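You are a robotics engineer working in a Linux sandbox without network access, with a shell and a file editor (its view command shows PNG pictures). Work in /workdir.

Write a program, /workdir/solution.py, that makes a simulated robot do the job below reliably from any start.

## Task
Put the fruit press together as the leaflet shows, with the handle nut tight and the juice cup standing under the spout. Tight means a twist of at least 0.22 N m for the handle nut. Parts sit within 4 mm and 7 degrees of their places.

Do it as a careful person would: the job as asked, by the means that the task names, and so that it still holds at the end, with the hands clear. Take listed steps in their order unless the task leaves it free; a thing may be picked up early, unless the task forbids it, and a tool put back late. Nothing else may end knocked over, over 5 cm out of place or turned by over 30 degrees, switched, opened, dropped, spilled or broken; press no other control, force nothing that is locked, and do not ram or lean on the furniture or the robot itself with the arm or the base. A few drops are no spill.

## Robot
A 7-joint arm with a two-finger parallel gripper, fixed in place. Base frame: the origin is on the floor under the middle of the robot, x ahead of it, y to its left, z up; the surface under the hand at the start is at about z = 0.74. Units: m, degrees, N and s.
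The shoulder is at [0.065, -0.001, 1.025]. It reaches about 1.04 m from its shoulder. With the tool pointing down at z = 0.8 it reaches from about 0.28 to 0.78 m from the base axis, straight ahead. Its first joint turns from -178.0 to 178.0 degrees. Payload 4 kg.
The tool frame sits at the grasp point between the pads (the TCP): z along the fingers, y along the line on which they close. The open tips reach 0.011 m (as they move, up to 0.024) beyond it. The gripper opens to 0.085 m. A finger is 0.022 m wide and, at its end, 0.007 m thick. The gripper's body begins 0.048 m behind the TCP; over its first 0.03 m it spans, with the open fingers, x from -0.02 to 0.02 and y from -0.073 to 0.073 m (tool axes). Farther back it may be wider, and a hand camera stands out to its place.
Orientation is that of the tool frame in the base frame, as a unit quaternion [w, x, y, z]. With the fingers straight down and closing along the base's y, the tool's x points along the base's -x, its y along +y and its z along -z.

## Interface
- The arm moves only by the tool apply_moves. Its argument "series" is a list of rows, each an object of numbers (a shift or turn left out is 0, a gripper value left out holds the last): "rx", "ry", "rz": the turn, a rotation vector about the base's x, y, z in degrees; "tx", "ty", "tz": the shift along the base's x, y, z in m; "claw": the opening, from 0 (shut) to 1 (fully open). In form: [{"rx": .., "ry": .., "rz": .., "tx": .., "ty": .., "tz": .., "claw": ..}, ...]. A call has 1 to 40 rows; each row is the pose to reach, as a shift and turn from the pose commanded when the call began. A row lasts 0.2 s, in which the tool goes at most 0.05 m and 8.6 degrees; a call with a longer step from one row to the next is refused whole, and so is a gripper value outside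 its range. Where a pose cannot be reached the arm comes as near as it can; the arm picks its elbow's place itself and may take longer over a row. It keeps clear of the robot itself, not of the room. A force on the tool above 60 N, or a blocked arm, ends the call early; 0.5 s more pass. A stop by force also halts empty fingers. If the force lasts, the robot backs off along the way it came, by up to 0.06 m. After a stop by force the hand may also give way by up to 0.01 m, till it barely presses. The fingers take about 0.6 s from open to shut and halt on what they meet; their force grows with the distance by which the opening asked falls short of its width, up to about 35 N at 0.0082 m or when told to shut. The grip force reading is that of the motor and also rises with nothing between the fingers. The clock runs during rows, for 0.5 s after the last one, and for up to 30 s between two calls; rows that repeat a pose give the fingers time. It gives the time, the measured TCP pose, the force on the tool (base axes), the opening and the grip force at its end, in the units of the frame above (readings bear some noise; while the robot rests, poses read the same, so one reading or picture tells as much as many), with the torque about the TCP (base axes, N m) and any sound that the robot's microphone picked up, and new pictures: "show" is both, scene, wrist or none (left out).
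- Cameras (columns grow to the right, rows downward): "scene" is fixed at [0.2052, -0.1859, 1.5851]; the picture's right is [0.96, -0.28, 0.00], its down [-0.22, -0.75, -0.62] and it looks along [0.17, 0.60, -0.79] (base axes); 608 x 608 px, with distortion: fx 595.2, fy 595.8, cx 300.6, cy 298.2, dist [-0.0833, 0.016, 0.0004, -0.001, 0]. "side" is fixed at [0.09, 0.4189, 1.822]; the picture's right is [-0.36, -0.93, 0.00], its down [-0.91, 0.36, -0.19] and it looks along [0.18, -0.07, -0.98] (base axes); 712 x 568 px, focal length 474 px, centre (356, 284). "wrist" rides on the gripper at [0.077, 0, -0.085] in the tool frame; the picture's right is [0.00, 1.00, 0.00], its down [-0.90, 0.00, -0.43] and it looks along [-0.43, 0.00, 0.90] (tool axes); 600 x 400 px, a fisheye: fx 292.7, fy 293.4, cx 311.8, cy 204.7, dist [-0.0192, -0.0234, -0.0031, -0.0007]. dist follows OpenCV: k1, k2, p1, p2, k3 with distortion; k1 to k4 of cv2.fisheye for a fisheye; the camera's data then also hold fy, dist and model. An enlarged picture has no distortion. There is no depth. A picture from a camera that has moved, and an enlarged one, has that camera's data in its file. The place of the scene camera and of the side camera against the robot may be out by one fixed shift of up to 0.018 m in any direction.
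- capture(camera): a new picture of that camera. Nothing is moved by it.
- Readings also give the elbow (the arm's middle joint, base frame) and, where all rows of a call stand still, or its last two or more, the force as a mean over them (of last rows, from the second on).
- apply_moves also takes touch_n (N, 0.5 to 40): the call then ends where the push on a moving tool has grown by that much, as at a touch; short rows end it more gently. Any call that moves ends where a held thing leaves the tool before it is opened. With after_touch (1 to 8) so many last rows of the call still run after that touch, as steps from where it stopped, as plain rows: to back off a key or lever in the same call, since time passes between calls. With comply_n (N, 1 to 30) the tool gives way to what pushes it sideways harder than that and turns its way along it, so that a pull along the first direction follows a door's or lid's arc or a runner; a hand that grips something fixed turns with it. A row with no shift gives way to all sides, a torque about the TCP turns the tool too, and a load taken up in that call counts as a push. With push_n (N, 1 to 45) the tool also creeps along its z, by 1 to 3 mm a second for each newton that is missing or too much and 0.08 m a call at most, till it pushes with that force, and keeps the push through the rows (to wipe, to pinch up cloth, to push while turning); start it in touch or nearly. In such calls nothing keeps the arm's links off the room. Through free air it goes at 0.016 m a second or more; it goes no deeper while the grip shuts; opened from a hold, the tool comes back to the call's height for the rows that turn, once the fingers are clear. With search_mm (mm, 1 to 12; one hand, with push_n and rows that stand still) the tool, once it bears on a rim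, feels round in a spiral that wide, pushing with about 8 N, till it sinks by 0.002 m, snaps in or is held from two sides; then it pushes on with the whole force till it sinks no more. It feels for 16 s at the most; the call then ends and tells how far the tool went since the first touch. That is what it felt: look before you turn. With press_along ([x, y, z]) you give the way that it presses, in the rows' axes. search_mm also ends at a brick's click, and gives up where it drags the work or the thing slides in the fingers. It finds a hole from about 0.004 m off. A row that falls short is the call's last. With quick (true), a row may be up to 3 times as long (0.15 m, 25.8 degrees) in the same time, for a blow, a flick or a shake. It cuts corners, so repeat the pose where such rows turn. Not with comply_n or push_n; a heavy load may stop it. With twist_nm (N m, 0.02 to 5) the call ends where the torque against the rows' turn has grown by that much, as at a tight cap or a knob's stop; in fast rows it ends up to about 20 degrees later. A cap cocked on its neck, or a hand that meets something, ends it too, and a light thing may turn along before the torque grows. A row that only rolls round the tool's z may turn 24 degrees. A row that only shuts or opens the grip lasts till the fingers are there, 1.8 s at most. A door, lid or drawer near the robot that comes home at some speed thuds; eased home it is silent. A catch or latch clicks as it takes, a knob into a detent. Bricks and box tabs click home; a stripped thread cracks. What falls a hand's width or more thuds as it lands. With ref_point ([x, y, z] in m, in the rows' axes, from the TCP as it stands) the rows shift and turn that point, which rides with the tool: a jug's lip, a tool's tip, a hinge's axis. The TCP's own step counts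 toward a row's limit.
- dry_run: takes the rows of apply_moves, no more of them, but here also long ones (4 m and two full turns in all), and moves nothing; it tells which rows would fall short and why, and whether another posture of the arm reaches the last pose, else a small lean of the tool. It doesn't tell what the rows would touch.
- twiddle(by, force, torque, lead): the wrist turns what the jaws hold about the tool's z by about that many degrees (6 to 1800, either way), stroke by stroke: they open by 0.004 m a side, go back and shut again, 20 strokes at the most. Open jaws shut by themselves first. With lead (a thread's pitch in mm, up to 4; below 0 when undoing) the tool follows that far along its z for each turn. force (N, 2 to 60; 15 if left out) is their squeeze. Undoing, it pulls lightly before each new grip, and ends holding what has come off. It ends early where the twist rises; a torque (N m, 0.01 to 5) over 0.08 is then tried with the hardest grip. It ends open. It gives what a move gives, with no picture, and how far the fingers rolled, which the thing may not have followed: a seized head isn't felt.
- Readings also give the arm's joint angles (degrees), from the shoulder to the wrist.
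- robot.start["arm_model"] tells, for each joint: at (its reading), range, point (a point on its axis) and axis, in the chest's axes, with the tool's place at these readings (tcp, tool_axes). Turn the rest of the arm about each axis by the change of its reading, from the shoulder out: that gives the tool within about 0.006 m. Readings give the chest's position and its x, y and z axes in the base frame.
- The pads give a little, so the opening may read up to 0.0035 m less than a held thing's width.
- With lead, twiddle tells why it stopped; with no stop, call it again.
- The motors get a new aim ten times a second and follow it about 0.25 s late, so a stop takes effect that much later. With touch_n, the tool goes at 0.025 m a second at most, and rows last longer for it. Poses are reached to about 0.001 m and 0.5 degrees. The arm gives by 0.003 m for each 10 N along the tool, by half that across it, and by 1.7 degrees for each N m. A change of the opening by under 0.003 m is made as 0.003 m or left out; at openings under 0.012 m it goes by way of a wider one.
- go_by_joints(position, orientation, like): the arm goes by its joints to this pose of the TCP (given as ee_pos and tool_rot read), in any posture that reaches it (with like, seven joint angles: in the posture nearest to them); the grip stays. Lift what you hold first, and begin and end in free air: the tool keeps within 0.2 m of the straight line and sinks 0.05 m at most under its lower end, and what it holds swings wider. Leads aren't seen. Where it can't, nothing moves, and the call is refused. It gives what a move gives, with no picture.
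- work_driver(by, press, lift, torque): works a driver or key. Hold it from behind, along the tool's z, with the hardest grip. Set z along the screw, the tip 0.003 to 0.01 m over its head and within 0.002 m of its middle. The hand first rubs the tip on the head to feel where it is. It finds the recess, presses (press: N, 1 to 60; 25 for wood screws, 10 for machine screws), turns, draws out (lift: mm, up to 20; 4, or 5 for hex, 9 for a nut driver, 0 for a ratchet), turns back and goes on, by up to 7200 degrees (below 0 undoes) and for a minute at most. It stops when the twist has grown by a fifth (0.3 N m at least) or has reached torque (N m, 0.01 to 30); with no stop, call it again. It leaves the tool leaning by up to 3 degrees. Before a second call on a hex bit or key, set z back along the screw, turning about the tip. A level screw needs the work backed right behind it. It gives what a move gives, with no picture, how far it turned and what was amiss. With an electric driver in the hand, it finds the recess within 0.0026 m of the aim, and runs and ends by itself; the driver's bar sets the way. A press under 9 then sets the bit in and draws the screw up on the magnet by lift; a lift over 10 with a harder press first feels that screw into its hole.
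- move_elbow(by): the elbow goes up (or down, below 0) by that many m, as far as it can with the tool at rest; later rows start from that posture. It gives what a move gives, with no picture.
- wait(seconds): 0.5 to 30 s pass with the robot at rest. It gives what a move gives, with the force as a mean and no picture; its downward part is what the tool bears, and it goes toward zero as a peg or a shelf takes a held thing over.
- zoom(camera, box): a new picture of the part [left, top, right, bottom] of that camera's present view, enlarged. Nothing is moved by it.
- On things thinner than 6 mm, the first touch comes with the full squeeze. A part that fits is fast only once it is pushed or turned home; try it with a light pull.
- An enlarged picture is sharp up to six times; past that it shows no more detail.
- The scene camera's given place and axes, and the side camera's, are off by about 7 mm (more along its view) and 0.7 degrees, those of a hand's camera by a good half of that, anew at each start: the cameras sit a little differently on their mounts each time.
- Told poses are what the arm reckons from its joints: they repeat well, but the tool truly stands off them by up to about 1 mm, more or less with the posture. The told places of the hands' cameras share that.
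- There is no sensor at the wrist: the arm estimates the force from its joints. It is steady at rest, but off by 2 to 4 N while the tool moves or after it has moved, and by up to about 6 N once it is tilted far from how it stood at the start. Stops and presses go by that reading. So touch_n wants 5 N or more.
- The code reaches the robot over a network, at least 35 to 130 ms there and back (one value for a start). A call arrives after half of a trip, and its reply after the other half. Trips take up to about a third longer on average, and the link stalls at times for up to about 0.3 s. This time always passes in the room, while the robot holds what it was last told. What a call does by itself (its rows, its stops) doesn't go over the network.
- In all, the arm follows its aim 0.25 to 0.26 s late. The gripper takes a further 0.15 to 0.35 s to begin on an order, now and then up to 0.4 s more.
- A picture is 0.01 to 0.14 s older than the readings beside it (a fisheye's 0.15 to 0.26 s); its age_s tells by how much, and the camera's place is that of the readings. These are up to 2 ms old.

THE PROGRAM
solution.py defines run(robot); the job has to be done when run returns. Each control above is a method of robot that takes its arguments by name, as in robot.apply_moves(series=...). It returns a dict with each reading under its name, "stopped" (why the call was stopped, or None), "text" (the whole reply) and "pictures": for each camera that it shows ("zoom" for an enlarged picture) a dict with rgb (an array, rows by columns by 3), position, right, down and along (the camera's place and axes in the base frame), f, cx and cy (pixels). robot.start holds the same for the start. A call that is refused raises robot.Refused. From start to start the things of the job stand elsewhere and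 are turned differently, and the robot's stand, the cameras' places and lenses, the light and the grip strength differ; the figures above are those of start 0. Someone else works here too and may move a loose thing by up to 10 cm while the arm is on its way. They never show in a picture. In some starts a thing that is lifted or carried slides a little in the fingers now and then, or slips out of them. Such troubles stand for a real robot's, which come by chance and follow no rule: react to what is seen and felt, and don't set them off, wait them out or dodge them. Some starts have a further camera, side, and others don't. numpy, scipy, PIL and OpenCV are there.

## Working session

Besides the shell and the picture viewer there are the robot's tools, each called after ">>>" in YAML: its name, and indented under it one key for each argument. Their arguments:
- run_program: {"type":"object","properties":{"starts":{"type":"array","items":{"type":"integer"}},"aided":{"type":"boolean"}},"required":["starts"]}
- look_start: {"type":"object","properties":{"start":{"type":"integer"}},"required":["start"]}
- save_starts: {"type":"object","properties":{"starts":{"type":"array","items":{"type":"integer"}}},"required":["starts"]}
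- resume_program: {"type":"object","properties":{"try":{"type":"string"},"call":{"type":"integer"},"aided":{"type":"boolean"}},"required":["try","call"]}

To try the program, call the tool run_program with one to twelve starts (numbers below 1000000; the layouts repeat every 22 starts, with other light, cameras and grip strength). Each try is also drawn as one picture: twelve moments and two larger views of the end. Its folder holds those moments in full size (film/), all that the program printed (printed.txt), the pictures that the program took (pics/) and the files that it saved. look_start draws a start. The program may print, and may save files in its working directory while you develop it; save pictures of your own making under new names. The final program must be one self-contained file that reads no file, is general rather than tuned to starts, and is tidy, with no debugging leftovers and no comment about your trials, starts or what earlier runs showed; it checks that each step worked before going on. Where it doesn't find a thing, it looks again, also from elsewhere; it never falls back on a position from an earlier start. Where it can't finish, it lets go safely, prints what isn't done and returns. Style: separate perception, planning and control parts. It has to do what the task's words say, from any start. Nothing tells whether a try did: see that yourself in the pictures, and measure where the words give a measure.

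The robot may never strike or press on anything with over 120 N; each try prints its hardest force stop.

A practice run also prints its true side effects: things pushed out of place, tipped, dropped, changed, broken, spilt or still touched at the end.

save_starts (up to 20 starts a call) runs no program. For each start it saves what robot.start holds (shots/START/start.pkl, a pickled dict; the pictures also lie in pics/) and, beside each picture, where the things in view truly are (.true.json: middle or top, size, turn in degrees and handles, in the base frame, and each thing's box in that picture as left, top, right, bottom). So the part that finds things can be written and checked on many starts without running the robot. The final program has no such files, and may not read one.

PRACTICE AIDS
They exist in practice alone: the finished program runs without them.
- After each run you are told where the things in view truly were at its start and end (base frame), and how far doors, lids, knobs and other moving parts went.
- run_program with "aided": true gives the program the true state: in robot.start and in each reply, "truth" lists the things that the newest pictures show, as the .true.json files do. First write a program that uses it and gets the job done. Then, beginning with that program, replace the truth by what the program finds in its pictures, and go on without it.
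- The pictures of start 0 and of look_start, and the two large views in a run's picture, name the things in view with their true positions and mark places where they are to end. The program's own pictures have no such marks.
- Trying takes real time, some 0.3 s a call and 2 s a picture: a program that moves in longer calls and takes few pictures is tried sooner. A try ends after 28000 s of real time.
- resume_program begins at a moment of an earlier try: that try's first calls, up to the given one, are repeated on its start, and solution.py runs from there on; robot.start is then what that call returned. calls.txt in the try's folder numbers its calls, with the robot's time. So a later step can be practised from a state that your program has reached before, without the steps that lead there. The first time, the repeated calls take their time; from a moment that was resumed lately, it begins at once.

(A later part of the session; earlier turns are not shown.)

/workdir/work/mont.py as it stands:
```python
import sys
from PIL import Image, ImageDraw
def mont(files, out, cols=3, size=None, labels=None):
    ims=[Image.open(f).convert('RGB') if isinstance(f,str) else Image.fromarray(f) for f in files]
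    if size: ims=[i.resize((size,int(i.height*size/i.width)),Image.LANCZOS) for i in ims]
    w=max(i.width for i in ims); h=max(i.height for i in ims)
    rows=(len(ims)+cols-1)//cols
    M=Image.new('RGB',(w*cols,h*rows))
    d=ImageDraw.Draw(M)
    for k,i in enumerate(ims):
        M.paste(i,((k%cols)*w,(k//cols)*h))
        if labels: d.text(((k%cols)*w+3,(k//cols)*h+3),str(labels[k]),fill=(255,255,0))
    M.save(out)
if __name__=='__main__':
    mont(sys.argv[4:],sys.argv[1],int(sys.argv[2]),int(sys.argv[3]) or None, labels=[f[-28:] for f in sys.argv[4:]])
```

>>> run_program:
  starts: [151,152,153,154,155,156,157,158,159,160,161,162]

```text
start 151: the program ran to its end; ended at 1205 s after 553 calls; force stops 0; side effects: none; picture: runs/041_start151/film.png
truly, at the start (base frame, m): press base middle [0.22, 0.494, 0.839], turned -42.0 degrees; socket ring middle [0.029, 0.8, 0.756], turned -49.0 degrees; top hoop middle [-0.112, 0.703, 0.756], turned 131.0 degrees; stave middle [0.258, 0.286, 0.785], turned -45.0 degrees; stave middle [0.297, 0.247, 0.785], turned -45.0 degrees; stave middle [0.336, 0.209, 0.785], turned -45.0 degrees; stave middle [0.375, 0.17, 0.785], turned -45.0 degrees; stave middle [0.414, 0.131, 0.785], turned -45.0 degrees; stave middle [0.304, 0.332, 0.785], turned -45.0 degrees; stave middle [0.343, 0.293, 0.785], turned -45.0 degrees; stave middle [0.382, 0.255, 0.785], turned -45.0 degrees; stave middle [0.421, 0.216, 0.785], turned -45.0 degrees; stave middle [0.46, 0.177, 0.785], turned -45.0 degrees; drain disc middle [-0.063, 0.561, 0.76], turned -146.0 degrees; pressing plate middle [0.075, 0.641, 0.762], turned 131.0 degrees; spacer block middle [0.368, 0.42, 0.756], turned -60.0 degrees
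truly, at the end (base frame, m): press base middle [0.22, 0.494, 0.839], turned -42.0 degrees; socket ring middle [0.243, 0.519, 0.82], turned -42.0 degrees; top hoop middle [0.244, 0.519, 0.884], turned 98.0 degrees; stave middle [0.233, 0.57, 0.852], turned -168.0 degrees; stave middle [0.205, 0.555, 0.852], turned -133.0 degrees; stave middle [0.192, 0.525, 0.852], turned -96.0 degrees; stave middle [0.198, 0.494, 0.852], turned 120.0 degrees; stave middle [0.222, 0.472, 0.852], turned 156.0 degrees; stave middle [0.265, 0.566, 0.852], turned -24.0 degrees; stave middle [0.289, 0.545, 0.852], turned 120.0 degrees; stave middle [0.296, 0.513, 0.852], turned 84.0 degrees; stave middle [0.283, 0.484, 0.852], turned -132.0 degrees; stave middle [0.254, 0.468, 0.852], turned -168.0 degrees; drain disc middle [0.243, 0.519, 0.824], turned 178.0 degrees; pressing plate middle [0.243, 0.518, 0.85], turned 150.0 degrees; spacer block middle [0.243, 0.519, 0.872], turned -52.0 degrees
The press is assembled, the handle nut is tight and the cup stands under the spout.

start 152: the program ran to its end; ended at 1223 s after 552 calls; force stops 0; side effects: none; picture: runs/041_start152/film.png
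truly, at the start (base frame, m): press base middle [0.338, 0.526, 0.839], turned -44.0 degrees; socket ring middle [0.135, 0.838, 0.756], turned -48.0 degrees; top hoop middle [-0.005, 0.74, 0.756], turned 132.0 degrees; stave middle [0.374, 0.331, 0.785], turned -47.0 degrees; stave middle [0.411, 0.291, 0.785], turned -47.0 degrees; stave middle [0.448, 0.25, 0.785], turned -47.0 degrees; stave middle [0.485, 0.21, 0.785], turned -47.0 degrees; stave middle [0.523, 0.169, 0.785], turned -47.0 degrees; stave middle [0.422, 0.375, 0.785], turned -47.0 degrees; stave middle [0.459, 0.335, 0.785], turned -47.0 degrees; stave middle [0.496, 0.294, 0.785], turned -47.0 degrees; stave middle [0.533, 0.254, 0.785], turned -47.0 degrees; stave middle [0.57, 0.213, 0.785], turned -47.0 degrees; drain disc middle [0.08, 0.562, 0.76], turned 117.0 degrees; pressing plate middle [0.183, 0.68, 0.762], turned 132.0 degrees; spacer block middle [0.481, 0.449, 0.756], turned 154.0 degrees
truly, at the end (base frame, m): press base middle [0.338, 0.526, 0.839], turned -44.0 degrees; socket ring middle [0.362, 0.55, 0.82], turned -44.0 degrees; top hoop middle [0.361, 0.55, 0.884], turned 117.0 degrees; stave middle [0.408, 0.575, 0.852], turned -62.0 degrees; stave middle [0.413, 0.543, 0.852], turned 82.0 degrees; stave middle [0.399, 0.514, 0.852], turned 46.0 degrees; stave middle [0.371, 0.499, 0.852], turned 10.0 degrees; stave middle [0.339, 0.503, 0.852], turned 154.0 degrees; stave middle [0.384, 0.597, 0.852], turned -26.0 degrees; stave middle [0.353, 0.601, 0.852], turned -170.0 degrees; stave middle [0.324, 0.586, 0.852], turned -134.0 degrees; stave middle [0.31, 0.557, 0.852], turned 82.0 degrees; stave middle [0.316, 0.525, 0.852], turned 119.0 degrees; drain disc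 middle [0.361, 0.551, 0.824], turned 106.0 degrees; pressing plate middle [0.361, 0.551, 0.85], turned 150.0 degrees; spacer block middle [0.362, 0.551, 0.872], turned 161.0 degrees
The press is assembled, the handle nut is tight and the cup stands under the spout.

start 153: the program ran to its end; ended at 1284 s after 592 calls; force stops 0; side effects: none; picture: runs/041_start153/film.png
truly, at the start (base frame, m): press base middle [0.354, 0.474, 0.839], turned -46.0 degrees; socket ring middle [0.111, 0.843, 0.755], turned -59.0 degrees; top hoop middle [0.02, 0.642, 0.756], turned 98.0 degrees; stave middle [0.364, 0.251, 0.785], turned -45.0 degrees; stave middle [0.403, 0.212, 0.785], turned -45.0 degrees; stave middle [0.442, 0.173, 0.785], turned -45.0 degrees; stave middle [0.481, 0.134, 0.785], turned -45.0 degrees; stave middle [0.52, 0.095, 0.785], turned -45.0 degrees; stave middle [0.41, 0.297, 0.785], turned -45.0 degrees; stave middle [0.449, 0.258, 0.785], turned -45.0 degrees; stave middle [0.488, 0.219, 0.785], turned -45.0 degrees; stave middle [0.527, 0.18, 0.785], turned -45.0 degrees; stave middle [0.566, 0.141, 0.785], turned -45.0 degrees; drain disc middle [0.131, 0.514, 0.76], turned -30.0 degrees; pressing plate middle [0.198, 0.601, 0.762], turned 135.0 degrees; spacer block middle [0.474, 0.326, 0.756], turned -23.0 degrees
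truly, at the end (base frame, m): press base middle [0.354, 0.474, 0.839], turned -46.0 degrees; socket ring middle [0.377, 0.497, 0.82], turned -47.0 degrees; top hoop middle [0.377, 0.496, 0.884], turned 82.0 degrees; stave middle [0.424, 0.519, 0.852], turned 115.0 degrees; stave middle [0.429, 0.488, 0.852], turned 80.0 degrees; stave middle [0.413, 0.459, 0.852], turned 44.0 degrees; stave middle [0.384, 0.445, 0.852], turned 8.0 degrees; stave middle [0.352, 0.452, 0.852], turned -28.0 degrees; stave middle [0.402, 0.542, 0.852], turned -29.0 degrees; stave middle [0.371, 0.548, 0.852], turned -172.0 degrees; stave middle [0.341, 0.535, 0.852], turned 43.0 degrees; stave middle [0.326, 0.506, 0.852], turned 79.0 degrees; stave middle [0.33, 0.474, 0.852], turned 116.0 degrees; drain disc middle [0.378, 0.497, 0.824], turned -97.0 degrees; pressing plate middle [0.378, 0.497, 0.85], turned 152.0 degrees; spacer block middle [0.378, 0.498, 0.872], turned 12.0 degrees
The washer was held up 4 mm above its seat.
The washer was held up 4 mm above its seat.
The washer was held up 4 mm above its seat.
Trying again: the washer doesn't go in.
The press is assembled, the handle nut is tight and the cup stands under the spout.

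start 154: the program ran to its end; ended at 1223 s after 556 calls; force stops 0; side effects: none; picture: runs/041_start154/film.png
truly, at the start (base frame, m): press base middle [0.318, 0.452, 0.839], turned 139.0 degrees; socket ring middle [0.148, 0.788, 0.756], turned -50.0 degrees; top hoop middle [0.005, 0.677, 0.756], turned 0.0 degrees; stave middle [0.364, 0.251, 0.785], turned -45.0 degrees; stave middle [0.403, 0.212, 0.785], turned -45.0 degrees; stave middle [0.442, 0.173, 0.785], turned -45.0 degrees; stave middle [0.481, 0.134, 0.785], turned -45.0 degrees; stave middle [0.52, 0.095, 0.785], turned -45.0 degrees; stave middle [0.41, 0.297, 0.785], turned -45.0 degrees; stave middle [0.449, 0.258, 0.785], turned -45.0 degrees; stave middle [0.488, 0.219, 0.785], turned -45.0 degrees; stave middle [0.527, 0.18, 0.785], turned -45.0 degrees; stave middle [0.566, 0.141, 0.785], turned -45.0 degrees; drain disc middle [0.1, 0.538, 0.76], turned -32.0 degrees; pressing plate middle [0.204, 0.603, 0.762], turned 133.0 degrees; spacer block middle [0.376, 0.169, 0.755], turned -40.0 degrees
truly, at the end (base frame, m): press base middle [0.318, 0.452, 0.839], turned 139.0 degrees; socket ring middle [0.296, 0.426, 0.82], turned -41.0 degrees; top hoop middle [0.296, 0.425, 0.884], turned -11.0 degrees; stave middle [0.341, 0.453, 0.852], turned 122.0 degrees; stave middle [0.348, 0.421, 0.852], turned 86.0 degrees; stave middle [0.335, 0.391, 0.852], turned 49.0 degrees; stave middle [0.308, 0.375, 0.852], turned 13.0 degrees; stave middle [0.276, 0.377, 0.852], turned -23.0 degrees; stave middle [0.317, 0.473, 0.852], turned -23.0 degrees; stave middle [0.285, 0.476, 0.852], turned -166.0 degrees; stave middle [0.257, 0.46, 0.852], turned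 49.0 degrees; stave middle [0.244, 0.43, 0.852], turned 85.0 degrees; stave middle [0.251, 0.399, 0.852], turned 122.0 degrees; drain disc middle [0.296, 0.426, 0.824], turned -25.0 degrees; pressing plate middle [0.296, 0.426, 0.85], turned 155.0 degrees; spacer block middle [0.296, 0.427, 0.904], turned 57.0 degrees
The press is assembled, the handle nut is tight and the cup stands under the spout.

start 155: the program ran to its end; ended at 1234 s after 561 calls; force stops 0; side effects: none; picture: runs/041_start155/film.png
truly, at the start (base frame, m): press base middle [0.32, 0.529, 0.839], turned -42.0 degrees; socket ring middle [0.142, 0.838, 0.756], turned -47.0 degrees; top hoop middle [0.003, 0.737, 0.756], turned 133.0 degrees; stave middle [0.37, 0.326, 0.785], turned -46.0 degrees; stave middle [0.408, 0.286, 0.785], turned -46.0 degrees; stave middle [0.445, 0.246, 0.785], turned -46.0 degrees; stave middle [0.483, 0.206, 0.785], turned -46.0 degrees; stave middle [0.521, 0.167, 0.785], turned -46.0 degrees; stave middle [0.417, 0.371, 0.785], turned -46.0 degrees; stave middle [0.455, 0.331, 0.785], turned -46.0 degrees; stave middle [0.493, 0.291, 0.785], turned -46.0 degrees; stave middle [0.53, 0.251, 0.785], turned -46.0 degrees; stave middle [0.568, 0.211, 0.785], turned -46.0 degrees; drain disc middle [0.092, 0.613, 0.76], turned 93.0 degrees; pressing plate middle [0.192, 0.68, 0.762], turned 133.0 degrees; spacer block middle [0.482, 0.419, 0.756], turned 134.0 degrees
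truly, at the end (base frame, m): press base middle [0.32, 0.529, 0.839], turned -42.0 degrees; socket ring middle [0.343, 0.554, 0.82], turned -42.0 degrees; top hoop middle [0.344, 0.554, 0.884], turned 121.0 degrees; stave middle [0.389, 0.581, 0.852], turned -60.0 degrees; stave middle [0.396, 0.549, 0.852], turned 84.0 degrees; stave middle [0.383, 0.52, 0.852], turned 48.0 degrees; stave middle [0.354, 0.503, 0.852], turned 12.0 degrees; stave middle [0.322, 0.507, 0.852], turned 156.0 degrees; stave middle [0.365, 0.602, 0.852], turned -24.0 degrees; stave middle [0.332, 0.605, 0.852], turned -168.0 degrees; stave middle [0.305, 0.589, 0.852], turned 48.0 degrees; stave middle [0.292, 0.56, 0.852], turned 85.0 degrees; stave middle [0.298, 0.529, 0.852], turned 120.0 degrees; drain disc middle [0.343, 0.554, 0.824], turned 69.0 degrees; pressing plate middle [0.342, 0.554, 0.85], turned 109.0 degrees; spacer block middle [0.343, 0.555, 0.872], turned 158.0 degrees
Trying again: the pressing plate isn't where it was seen.
The press is assembled, the handle nut is tight and the cup stands under the spout.

start 156: the program ran to its end; ended at 1216 s after 558 calls; force stops 0; side effects: none; picture: runs/041_start156/film.png
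truly, at the start (base frame, m): press base middle [0.437, 0.44, 0.839], turned -45.0 degrees; socket ring middle [0.236, 0.786, 0.756], turned -44.0 degrees; top hoop middle [0.101, 0.645, 0.756], turned 36.0 degrees; stave middle [0.466, 0.208, 0.785], turned -45.0 degrees; stave middle [0.505, 0.169, 0.785], turned -45.0 degrees; stave middle [0.543, 0.13, 0.785], turned -45.0 degrees; stave middle [0.582, 0.091, 0.785], turned -45.0 degrees; stave middle [0.62, 0.051, 0.785], turned -45.0 degrees; stave middle [0.512, 0.254, 0.785], turned -45.0 degrees; stave middle [0.551, 0.215, 0.785], turned -45.0 degrees; stave middle [0.589, 0.175, 0.785], turned -45.0 degrees; stave middle [0.628, 0.136, 0.785], turned -45.0 degrees; stave middle [0.667, 0.097, 0.785], turned -45.0 degrees; drain disc middle [0.225, 0.482, 0.76], turned 46.0 degrees; pressing plate middle [0.3, 0.578, 0.762], turned 135.0 degrees; spacer block middle [0.612, 0.323, 0.756], turned 151.0 degrees
truly, at the end (base frame, m): press base middle [0.437, 0.44, 0.839], turned -45.0 degrees; socket ring middle [0.462, 0.464, 0.82], turned -46.0 degrees; top hoop middle [0.462, 0.464, 0.884], turned 36.0 degrees; stave middle [0.509, 0.487, 0.852], turned 116.0 degrees; stave middle [0.514, 0.455, 0.852], turned 81.0 degrees; stave middle [0.499, 0.427, 0.852], turned 44.0 degrees; stave middle [0.47, 0.412, 0.852], turned 8.0 degrees; stave middle [0.438, 0.417, 0.852], turned -28.0 degrees; stave middle [0.487, 0.51, 0.852], turned -28.0 degrees; stave middle [0.454, 0.515, 0.852], turned 8.0 degrees; stave middle [0.426, 0.501, 0.852], turned 45.0 degrees; stave middle [0.411, 0.473, 0.852], turned 80.0 degrees; stave middle [0.415, 0.441, 0.852], turned 116.0 degrees; drain disc middle [0.462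, 0.464, 0.824], turned -15.0 degrees; pressing plate middle [0.461, 0.464, 0.85], turned 135.0 degrees; spacer block middle [0.462, 0.464, 0.872], turned 151.0 degrees
The press is assembled, the handle nut is tight and the cup stands under the spout.

start 157: the program ran to its end; ended at 1234 s after 558 calls; force stops 0; side effects: none; picture: runs/041_start157/film.png
truly, at the start (base frame, m): press base middle [0.41, 0.474, 0.839], turned -45.0 degrees; socket ring middle [0.192, 0.811, 0.756], turned 107.0 degrees; top hoop middle [0.062, 0.686, 0.756], turned 126.0 degrees; stave middle [0.435, 0.251, 0.785], turned -45.0 degrees; stave middle [0.474, 0.212, 0.785], turned -45.0 degrees; stave middle [0.513, 0.173, 0.785], turned -45.0 degrees; stave middle [0.552, 0.134, 0.785], turned -45.0 degrees; stave middle [0.59, 0.095, 0.785], turned -45.0 degrees; stave middle [0.481, 0.297, 0.785], turned -45.0 degrees; stave middle [0.52, 0.258, 0.785], turned -45.0 degrees; stave middle [0.559, 0.219, 0.785], turned -45.0 degrees; stave middle [0.598, 0.18, 0.785], turned -45.0 degrees; stave middle [0.636, 0.141, 0.785], turned -45.0 degrees; drain disc middle [0.13, 0.512, 0.76], turned 123.0 degrees; pressing plate middle [0.219, 0.59, 0.762], turned -87.0 degrees; spacer block middle [0.547, 0.391, 0.756], turned -32.0 degrees
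truly, at the end (base frame, m): press base middle [0.41, 0.474, 0.839], turned -45.0 degrees; socket ring middle [0.435, 0.498, 0.82], turned 135.0 degrees; top hoop middle [0.436, 0.498, 0.884], turned 110.0 degrees; stave middle [0.481, 0.521, 0.852], turned 117.0 degrees; stave middle [0.486, 0.489, 0.852], turned 81.0 degrees; stave middle [0.472, 0.461, 0.852], turned 44.0 degrees; stave middle [0.443, 0.446, 0.852], turned 8.0 degrees; stave middle [0.411, 0.451, 0.852], turned -28.0 degrees; stave middle [0.458, 0.544, 0.852], turned -27.0 degrees; stave middle [0.428, 0.55, 0.852], turned 8.0 degrees; stave middle [0.398, 0.535, 0.852], turned 44.0 degrees; stave middle [0.383, 0.507, 0.852], turned 81.0 degrees; stave middle [0.388, 0.475, 0.852], turned 117.0 degrees; drain disc middle [0.435, 0.498, 0.824], turned 48.0 degrees; pressing plate middle [0.435, 0.497, 0.85], turned -68.0 degrees; spacer block middle [0.434, 0.499, 0.872], turned -62.0 degrees
The press is assembled, the handle nut is tight and the cup stands under the spout.

start 158: the program ran to its end; ended at 1284 s after 563 calls; force stops 0; side effects: none; picture: runs/041_start158/film.png
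truly, at the start (base frame, m): press base middle [0.361, 0.403, 0.839], turned -47.0 degrees; socket ring middle [0.205, 0.737, 0.756], turned 131.0 degrees; top hoop middle [0.042, 0.615, 0.756], turned 135.0 degrees; stave middle [0.4, 0.216, 0.785], turned -45.0 degrees; stave middle [0.438, 0.177, 0.785], turned -45.0 degrees; stave middle [0.477, 0.138, 0.785], turned -45.0 degrees; stave middle [0.516, 0.099, 0.785], turned -45.0 degrees; stave middle [0.555, 0.06, 0.785], turned -45.0 degrees; stave middle [0.445, 0.262, 0.785], turned -45.0 degrees; stave middle [0.484, 0.223, 0.785], turned -45.0 degrees; stave middle [0.523, 0.184, 0.785], turned -45.0 degrees; stave middle [0.562, 0.145, 0.785], turned -45.0 degrees; stave middle [0.601, 0.106, 0.785], turned -45.0 degrees; drain disc middle [0.102, 0.462, 0.76], turned 64.0 degrees; pressing plate middle [0.203, 0.534, 0.762], turned -138.0 degrees; spacer block middle [0.466, 0.079, 0.755], turned -49.0 degrees
truly, at the end (base frame, m): press base middle [0.361, 0.403, 0.839], turned -47.0 degrees; socket ring middle [0.386, 0.426, 0.82], turned 133.0 degrees; top hoop middle [0.387, 0.426, 0.884], turned 118.0 degrees; stave middle [0.433, 0.448, 0.852], turned 116.0 degrees; stave middle [0.438, 0.417, 0.852], turned 79.0 degrees; stave middle [0.422, 0.388, 0.852], turned 43.0 degrees; stave middle [0.393, 0.375, 0.852], turned 7.0 degrees; stave middle [0.362, 0.381, 0.852], turned -29.0 degrees; stave middle [0.411, 0.473, 0.852], turned -29.0 degrees; stave middle [0.38, 0.478, 0.852], turned -172.0 degrees; stave middle [0.35, 0.464, 0.852], turned 43.0 degrees; stave middle [0.336, 0.436, 0.852], turned 79.0 degrees; stave middle [0.339, 0.405, 0.852], turned 117.0 degrees; drain disc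 middle [0.386, 0.426, 0.824], turned -6.0 degrees; pressing plate middle [0.386, 0.426, 0.85], turned -123.0 degrees; spacer block middle [0.386, 0.427, 0.904], turned 87.0 degrees
The stave was held up 11 mm above its seat.
The press is assembled, the handle nut is tight and the cup stands under the spout.

start 159: the program ran to its end; ended at 1232 s after 556 calls; force stops 0; side effects: none; picture: runs/041_start159/film.png
truly, at the start (base frame, m): press base middle [0.335, 0.494, 0.839], turned -46.0 degrees; socket ring middle [0.146, 0.788, 0.756], turned -151.0 degrees; top hoop middle [0.007, 0.651, 0.756], turned 135.0 degrees; stave middle [0.359, 0.236, 0.785], turned -45.0 degrees; stave middle [0.398, 0.197, 0.785], turned -45.0 degrees; stave middle [0.437, 0.158, 0.785], turned -45.0 degrees; stave middle [0.476, 0.119, 0.785], turned -45.0 degrees; stave middle [0.515, 0.081, 0.785], turned -45.0 degrees; stave middle [0.405, 0.282, 0.785], turned -45.0 degrees; stave middle [0.444, 0.243, 0.785], turned -45.0 degrees; stave middle [0.483, 0.204, 0.785], turned -45.0 degrees; stave middle [0.522, 0.166, 0.785], turned -45.0 degrees; stave middle [0.56, 0.127, 0.785], turned -45.0 degrees; drain disc middle [0.091, 0.517, 0.76], turned 45.0 degrees; pressing plate middle [0.198, 0.601, 0.762], turned 135.0 degrees; spacer block middle [0.458, 0.351, 0.756], turned 46.0 degrees
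truly, at the end (base frame, m): press base middle [0.335, 0.494, 0.839], turned -46.0 degrees; socket ring middle [0.358, 0.517, 0.82], turned 134.0 degrees; top hoop middle [0.358, 0.517, 0.884], turned 119.0 degrees; stave middle [0.406, 0.539, 0.852], turned 116.0 degrees; stave middle [0.41, 0.508, 0.852], turned 80.0 degrees; stave middle [0.395, 0.479, 0.852], turned 44.0 degrees; stave middle [0.365, 0.465, 0.852], turned 8.0 degrees; stave middle [0.334, 0.471, 0.852], turned -28.0 degrees; stave middle [0.382, 0.562, 0.852], turned -28.0 degrees; stave middle [0.351, 0.569, 0.852], turned -172.0 degrees; stave middle [0.322, 0.553, 0.852], turned 44.0 degrees; stave middle [0.307, 0.525, 0.852], turned 80.0 degrees; stave middle [0.312, 0.493, 0.852], turned 116.0 degrees; drain disc middle [0.359, 0.517, 0.824], turned -5.0 degrees; pressing plate middle [0.359, 0.517, 0.85], turned 152.0 degrees; spacer block middle [0.359, 0.518, 0.872], turned 66.0 degrees
The press is assembled, the handle nut is tight and the cup stands under the spout.

start 160: the program ran to its end; ended at 1208 s after 553 calls; force stops 0; side effects: none; picture: runs/041_start160/film.png
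truly, at the start (base frame, m): press base middle [0.371, 0.434, 0.839], turned -38.0 degrees; socket ring middle [0.177, 0.774, 0.756], turned -171.0 degrees; top hoop middle [0.042, 0.615, 0.756], turned 135.0 degrees; stave middle [0.4, 0.216, 0.785], turned -45.0 degrees; stave middle [0.438, 0.177, 0.785], turned -45.0 degrees; stave middle [0.477, 0.138, 0.785], turned -45.0 degrees; stave middle [0.516, 0.099, 0.785], turned -45.0 degrees; stave middle [0.555, 0.06, 0.785], turned -45.0 degrees; stave middle [0.445, 0.262, 0.785], turned -45.0 degrees; stave middle [0.484, 0.223, 0.785], turned -45.0 degrees; stave middle [0.523, 0.184, 0.785], turned -45.0 degrees; stave middle [0.562, 0.145, 0.785], turned -45.0 degrees; stave middle [0.601, 0.106, 0.785], turned -45.0 degrees; drain disc middle [0.083, 0.476, 0.76], turned 134.0 degrees; pressing plate middle [0.233, 0.566, 0.762], turned 135.0 degrees; spacer block middle [0.5, 0.329, 0.756], turned 86.0 degrees
truly, at the end (base frame, m): press base middle [0.371, 0.434, 0.839], turned -38.0 degrees; socket ring middle [0.392, 0.461, 0.82], turned 142.0 degrees; top hoop middle [0.393, 0.461, 0.884], turned 127.0 degrees; stave middle [0.436, 0.491, 0.852], turned 124.0 degrees; stave middle [0.445, 0.459, 0.852], turned 88.0 degrees; stave middle [0.434, 0.429, 0.852], turned 52.0 degrees; stave middle [0.407, 0.411, 0.852], turned 16.0 degrees; stave middle [0.375, 0.412, 0.852], turned -20.0 degrees; stave middle [0.411, 0.51, 0.852], turned -20.0 degrees; stave middle [0.378, 0.511, 0.852], turned -164.0 degrees; stave middle [0.351, 0.493, 0.852], turned 52.0 degrees; stave middle [0.341, 0.463, 0.852], turned 88.0 degrees; stave middle [0.349, 0.432, 0.852], turned 124.0 degrees; drain disc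 middle [0.392, 0.461, 0.824], turned 51.0 degrees; pressing plate middle [0.392, 0.461, 0.85], turned 120.0 degrees; spacer block middle [0.392, 0.462, 0.872], turned 94.0 degrees
The press is assembled, the handle nut is tight and the cup stands under the spout.

start 161: the program ran to its end; ended at 1419 s after 606 calls; force stops 0; side effects: none; picture: runs/041_start161/film.png
truly, at the start (base frame, m): press base middle [0.376, 0.525, 0.839], turned -44.0 degrees; socket ring middle [0.221, 0.858, 0.756], turned -138.0 degrees; top hoop middle [0.078, 0.721, 0.756], turned 135.0 degrees; stave middle [0.435, 0.322, 0.785], turned -45.0 degrees; stave middle [0.474, 0.283, 0.785], turned -45.0 degrees; stave middle [0.513, 0.244, 0.785], turned -45.0 degrees; stave middle [0.552, 0.205, 0.785], turned -45.0 degrees; stave middle [0.59, 0.166, 0.785], turned -45.0 degrees; stave middle [0.481, 0.368, 0.785], turned -45.0 degrees; stave middle [0.52, 0.329, 0.785], turned -45.0 degrees; stave middle [0.559, 0.29, 0.785], turned -45.0 degrees; stave middle [0.598, 0.251, 0.785], turned -45.0 degrees; stave middle [0.636, 0.212, 0.785], turned -45.0 degrees; drain disc middle [0.161, 0.584, 0.76], turned 121.0 degrees; pressing plate middle [0.269, 0.672, 0.762], turned 135.0 degrees; spacer block middle [0.512, 0.172, 0.754], turned 47.0 degrees
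truly, at the end (base frame, m): press base middle [0.376, 0.525, 0.839], turned -44.0 degrees; socket ring middle [0.401, 0.549, 0.82], turned 136.0 degrees; top hoop middle [0.4, 0.549, 0.884], turned 121.0 degrees; stave middle [0.447, 0.574, 0.852], turned 118.0 degrees; stave middle [0.452, 0.542, 0.852], turned 82.0 degrees; stave middle [0.438, 0.513, 0.852], turned 46.0 degrees; stave middle [0.41, 0.498, 0.852], turned 9.0 degrees; stave middle [0.378, 0.503, 0.852], turned -27.0 degrees; stave middle [0.424, 0.596, 0.852], turned -26.0 degrees; stave middle [0.392, 0.601, 0.852], turned -170.0 degrees; stave middle [0.364, 0.586, 0.852], turned 46.0 degrees; stave middle [0.35, 0.557, 0.852], turned 82.0 degrees; stave middle [0.355, 0.525, 0.852], turned -63.0 degrees; drain disc middle [0.4, 0.549, 0.824], turned 109.0 degrees; pressing plate middle [0.4, 0.55, 0.85], turned 153.0 degrees; spacer block middle [0.4, 0.55, 0.904], turned -175.0 degrees
Trying again: the stave slipped out of the hand.
Trying again: the spacer block slipped out of the hand.
The press is assembled, the handle nut is tight and the cup stands under the spout.

start 162: the program ran to its end; ended at 1263 s after 556 calls; force stops 0; side effects: none; picture: runs/041_start162/film.png
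truly, at the start (base frame, m): press base middle [0.372, 0.435, 0.839], turned -45.0 degrees; socket ring middle [0.136, 0.773, 0.756], turned 138.0 degrees; top hoop middle [0.079, 0.602, 0.756], turned 134.0 degrees; stave middle [0.4, 0.216, 0.785], turned -45.0 degrees; stave middle [0.438, 0.177, 0.785], turned -45.0 degrees; stave middle [0.477, 0.138, 0.785], turned -45.0 degrees; stave middle [0.516, 0.099, 0.785], turned -45.0 degrees; stave middle [0.555, 0.06, 0.785], turned -45.0 degrees; stave middle [0.445, 0.262, 0.785], turned -45.0 degrees; stave middle [0.484, 0.223, 0.785], turned -45.0 degrees; stave middle [0.523, 0.184, 0.785], turned -45.0 degrees; stave middle [0.562, 0.145, 0.785], turned -45.0 degrees; stave middle [0.601, 0.106, 0.785], turned -45.0 degrees; drain disc middle [0.165, 0.476, 0.76], turned -27.0 degrees; pressing plate middle [0.276, 0.608, 0.762], turned 169.0 degrees; spacer block middle [0.347, 0.192, 0.754], turned -170.0 degrees
truly, at the end (base frame, m): press base middle [0.372, 0.435, 0.839], turned -45.0 degrees; socket ring middle [0.397, 0.459, 0.82], turned 134.0 degrees; top hoop middle [0.398, 0.459, 0.884], turned 119.0 degrees; stave middle [0.444, 0.482, 0.852], turned 117.0 degrees; stave middle [0.449, 0.45, 0.852], turned 80.0 degrees; stave middle [0.434, 0.421, 0.852], turned 44.0 degrees; stave middle [0.405, 0.407, 0.852], turned 8.0 degrees; stave middle [0.373, 0.412, 0.852], turned -28.0 degrees; stave middle [0.422, 0.505, 0.852], turned -28.0 degrees; stave middle [0.39, 0.51, 0.852], turned 9.0 degrees; stave middle [0.361, 0.495, 0.852], turned 45.0 degrees; stave middle [0.346, 0.467, 0.852], turned 81.0 degrees; stave middle [0.351, 0.435, 0.852], turned 117.0 degrees; drain disc middle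 [0.396, 0.459, 0.824], turned -104.0 degrees; pressing plate middle [0.396, 0.458, 0.85], turned -176.0 degrees; spacer block middle [0.397, 0.459, 0.888], turned 88.0 degrees
The press is assembled, the handle nut is tight and the cup stands under the spout.
```

```bash
cd /workdir; cmp solution.py runs/041_start162/solution.py && echo same; F=""; G=""; for s in $(seq 151 162); do L=$(ls runs/041_start$s/pics | grep 'zoom.png' | sort -n); F="$F runs/041_start$s/pics/$(echo "$L" | tail -1)"; G="$G runs/041_start$s/pics/$(echo "$L" | tail -8 | head -1)"; done; python3 work/mont.py work/m.png 4 380 $F; python3 work/mont.py work/m2.png 4 380 $G
```

```text
same
```

View /workdir/work/m.png

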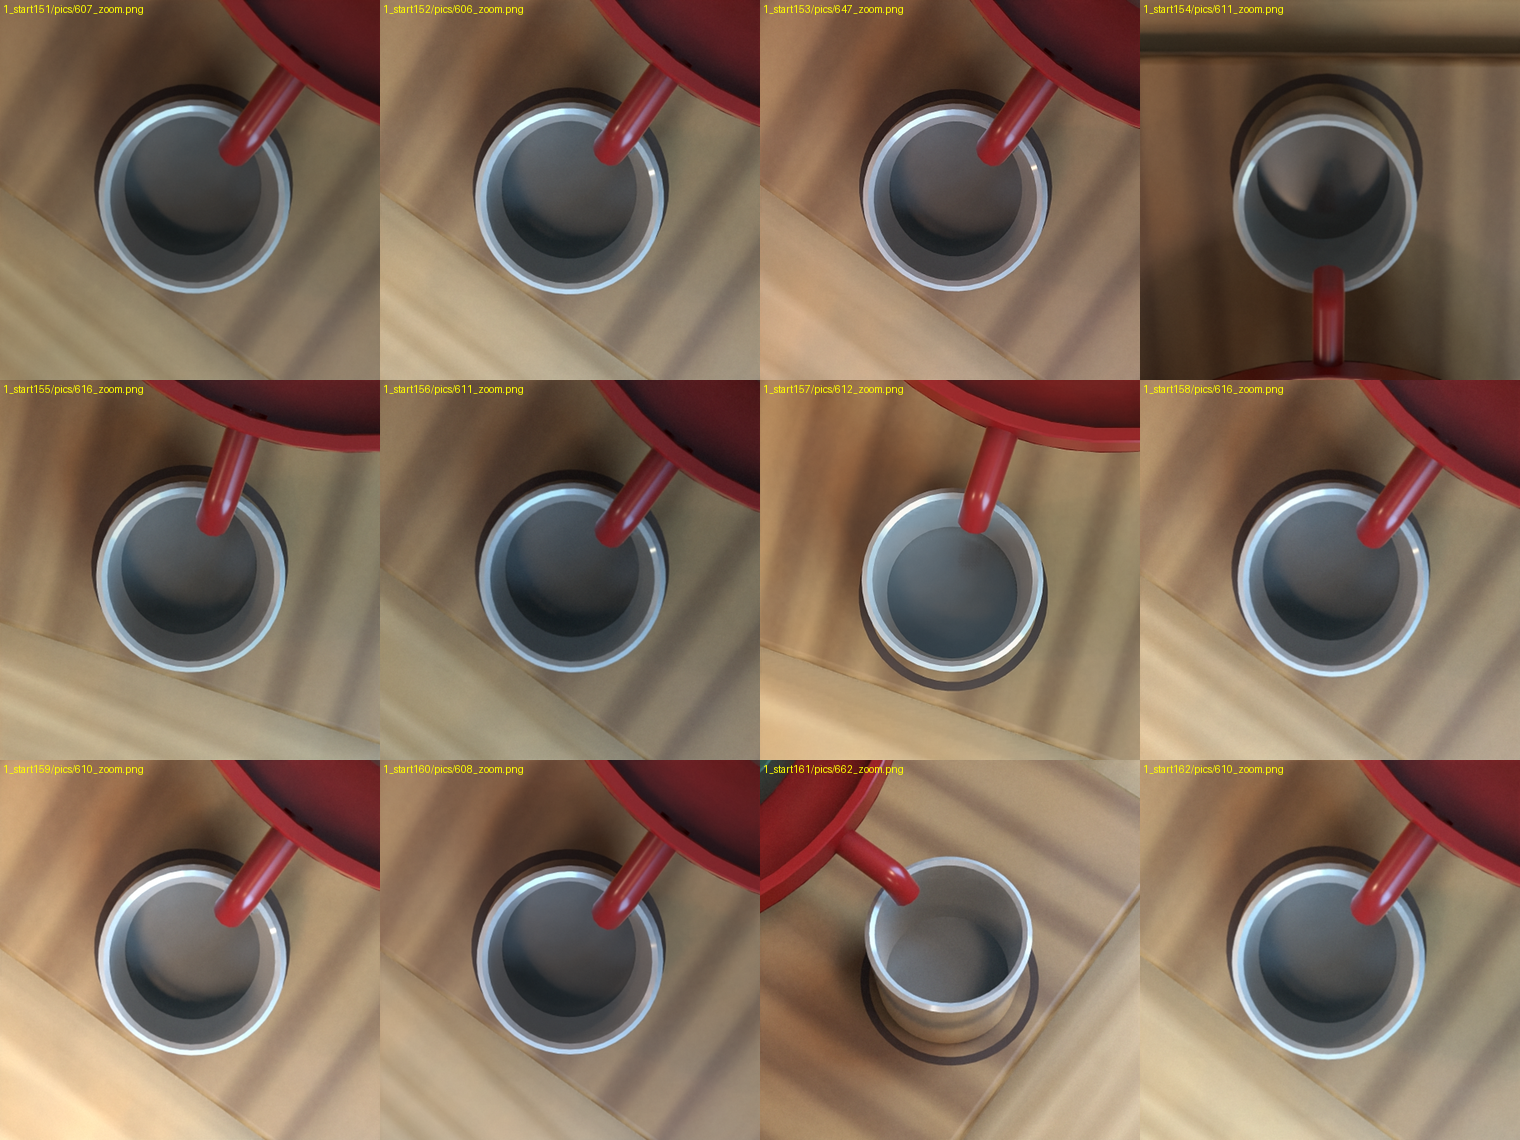

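View /workdir/work/m2.png

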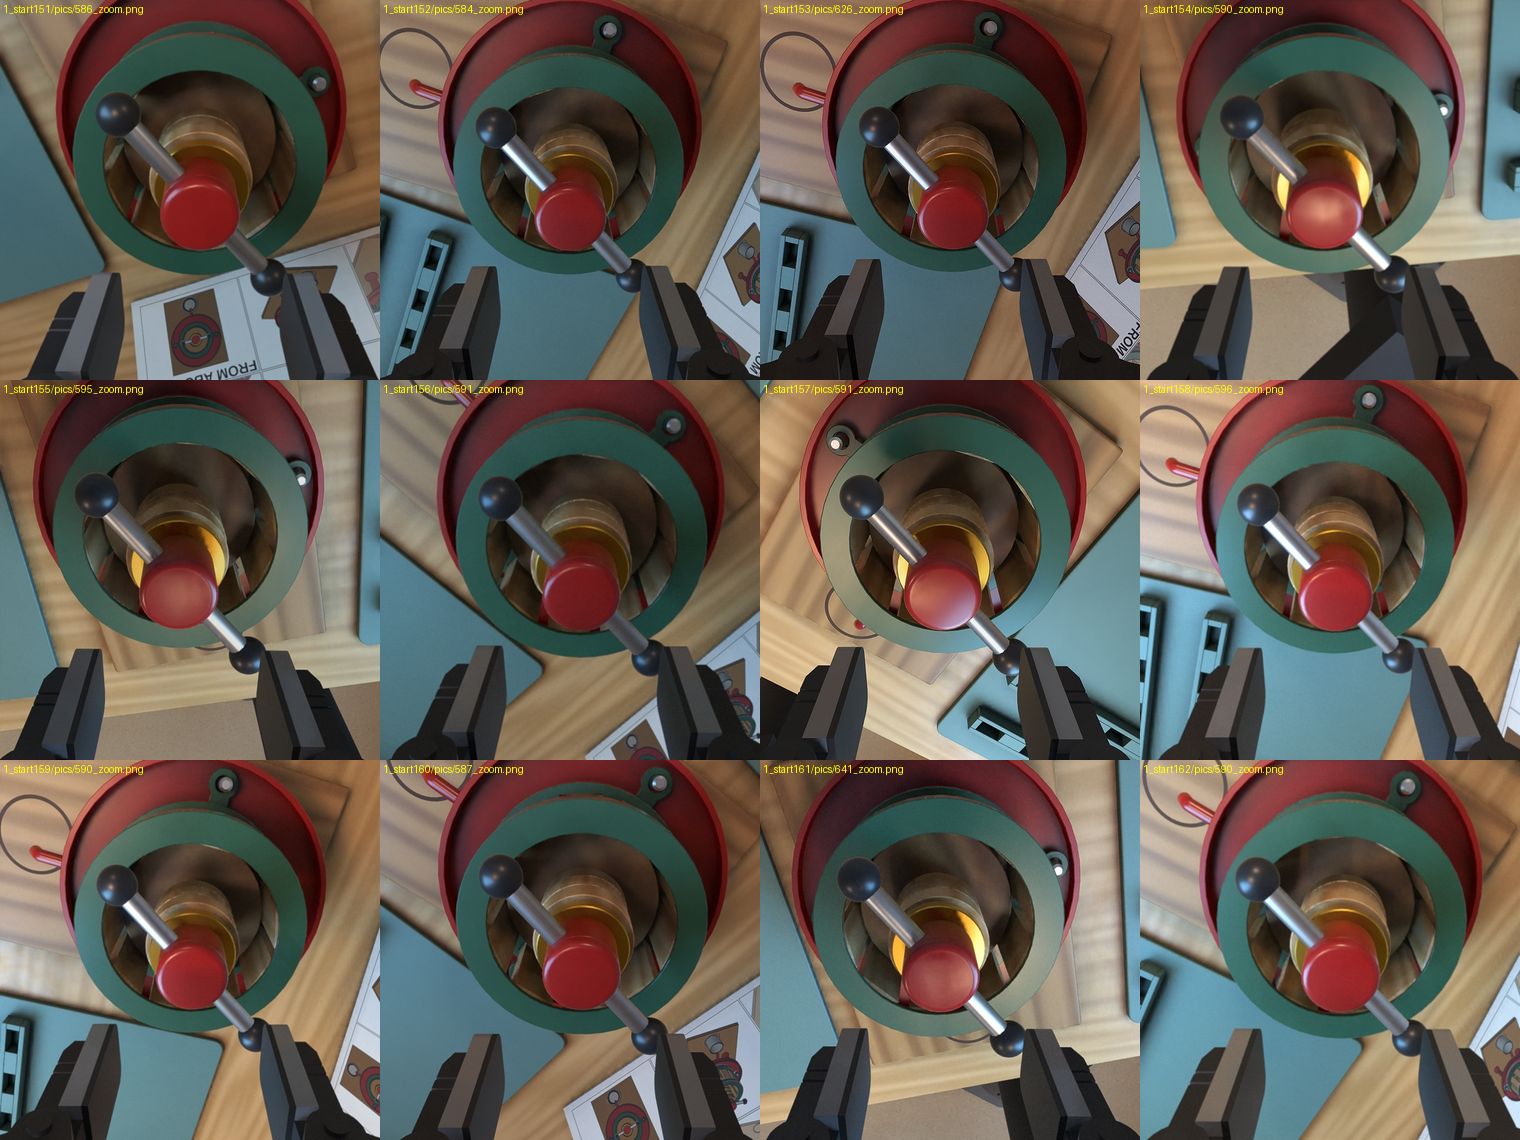

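View /workdir/runs/041_start153/film.png

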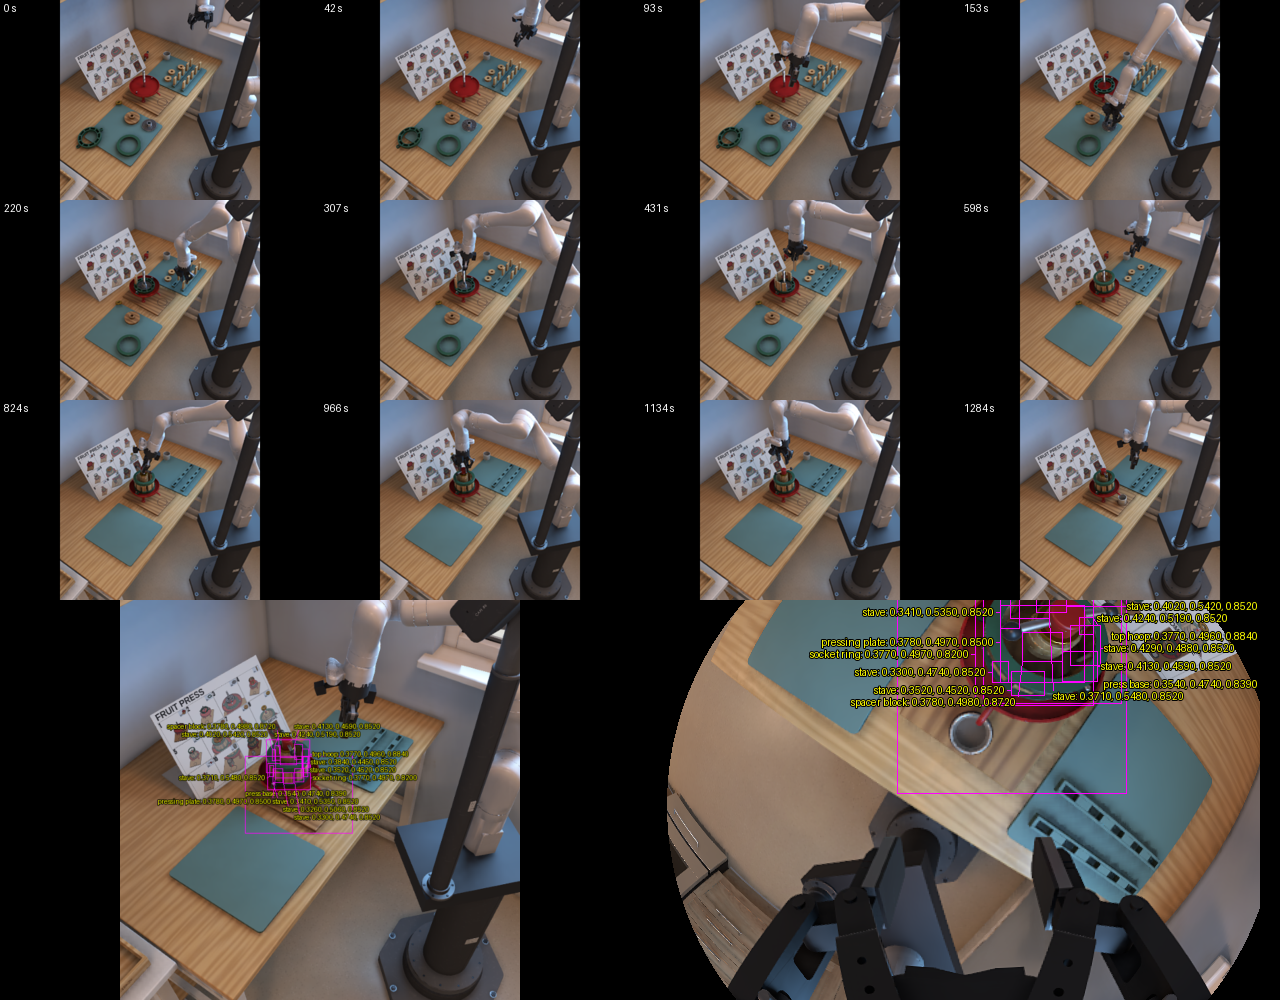

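```bash
cd /workdir && wc -l solution.py && python3 -m py_compile solution.py && echo compiles && md5sum solution.py && ls -d */ | head -50; find / -path /proc -prune -o -name 'solution.py' -print 2>/dev/null | grep -i 041 | xargs -r md5sum; echo ---; grep -nE "open\(|imread|imwrite|pickle|np\.load|np\.save|truth|\.true\.json" solution.py | head
```

```text
2341 solution.py
compiles
24aa721ad98e7ae054343e3314e79a21  solution.py
__pycache__/
pics/
runs/
shots/
src/
src_bak1/
src_bak2/
src_bak3/
src_bak4/
src_bak5/
src_bak6/
src_bak7/
src_bak8/
start0/
work/
24aa721ad98e7ae054343e3314e79a21  /workdir/runs/041_start159/solution.py
24aa721ad98e7ae054343e3314e79a21  /workdir/runs/041_start160/solution.py
24aa721ad98e7ae054343e3314e79a21  /workdir/runs/041_start162/solution.py
24aa721ad98e7ae054343e3314e79a21  /workdir/runs/041_start152/solution.py
24aa721ad98e7ae054343e3314e79a21  /workdir/runs/041_start158/solution.py
24aa721ad98e7ae054343e3314e79a21  /workdir/runs/041_start155/solution.py
24aa721ad98e7ae054343e3314e79a21  /workdir/runs/041_start157/solution.py
24aa721ad98e7ae054343e3314e79a21  /workdir/runs/041_start154/solution.py
24aa721ad98e7ae054343e3314e79a21  /workdir/runs/041_start153/solution.py
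24aa721ad98e7ae054343e3314e79a21  /workdir/runs/041_start156/solution.py
24aa721ad98e7ae054343e3314e79a21  /workdir/runs/041_start161/solution.py
24aa721ad98e7ae054343e3314e79a21  /workdir/runs/041_start151/solution.py
---
```

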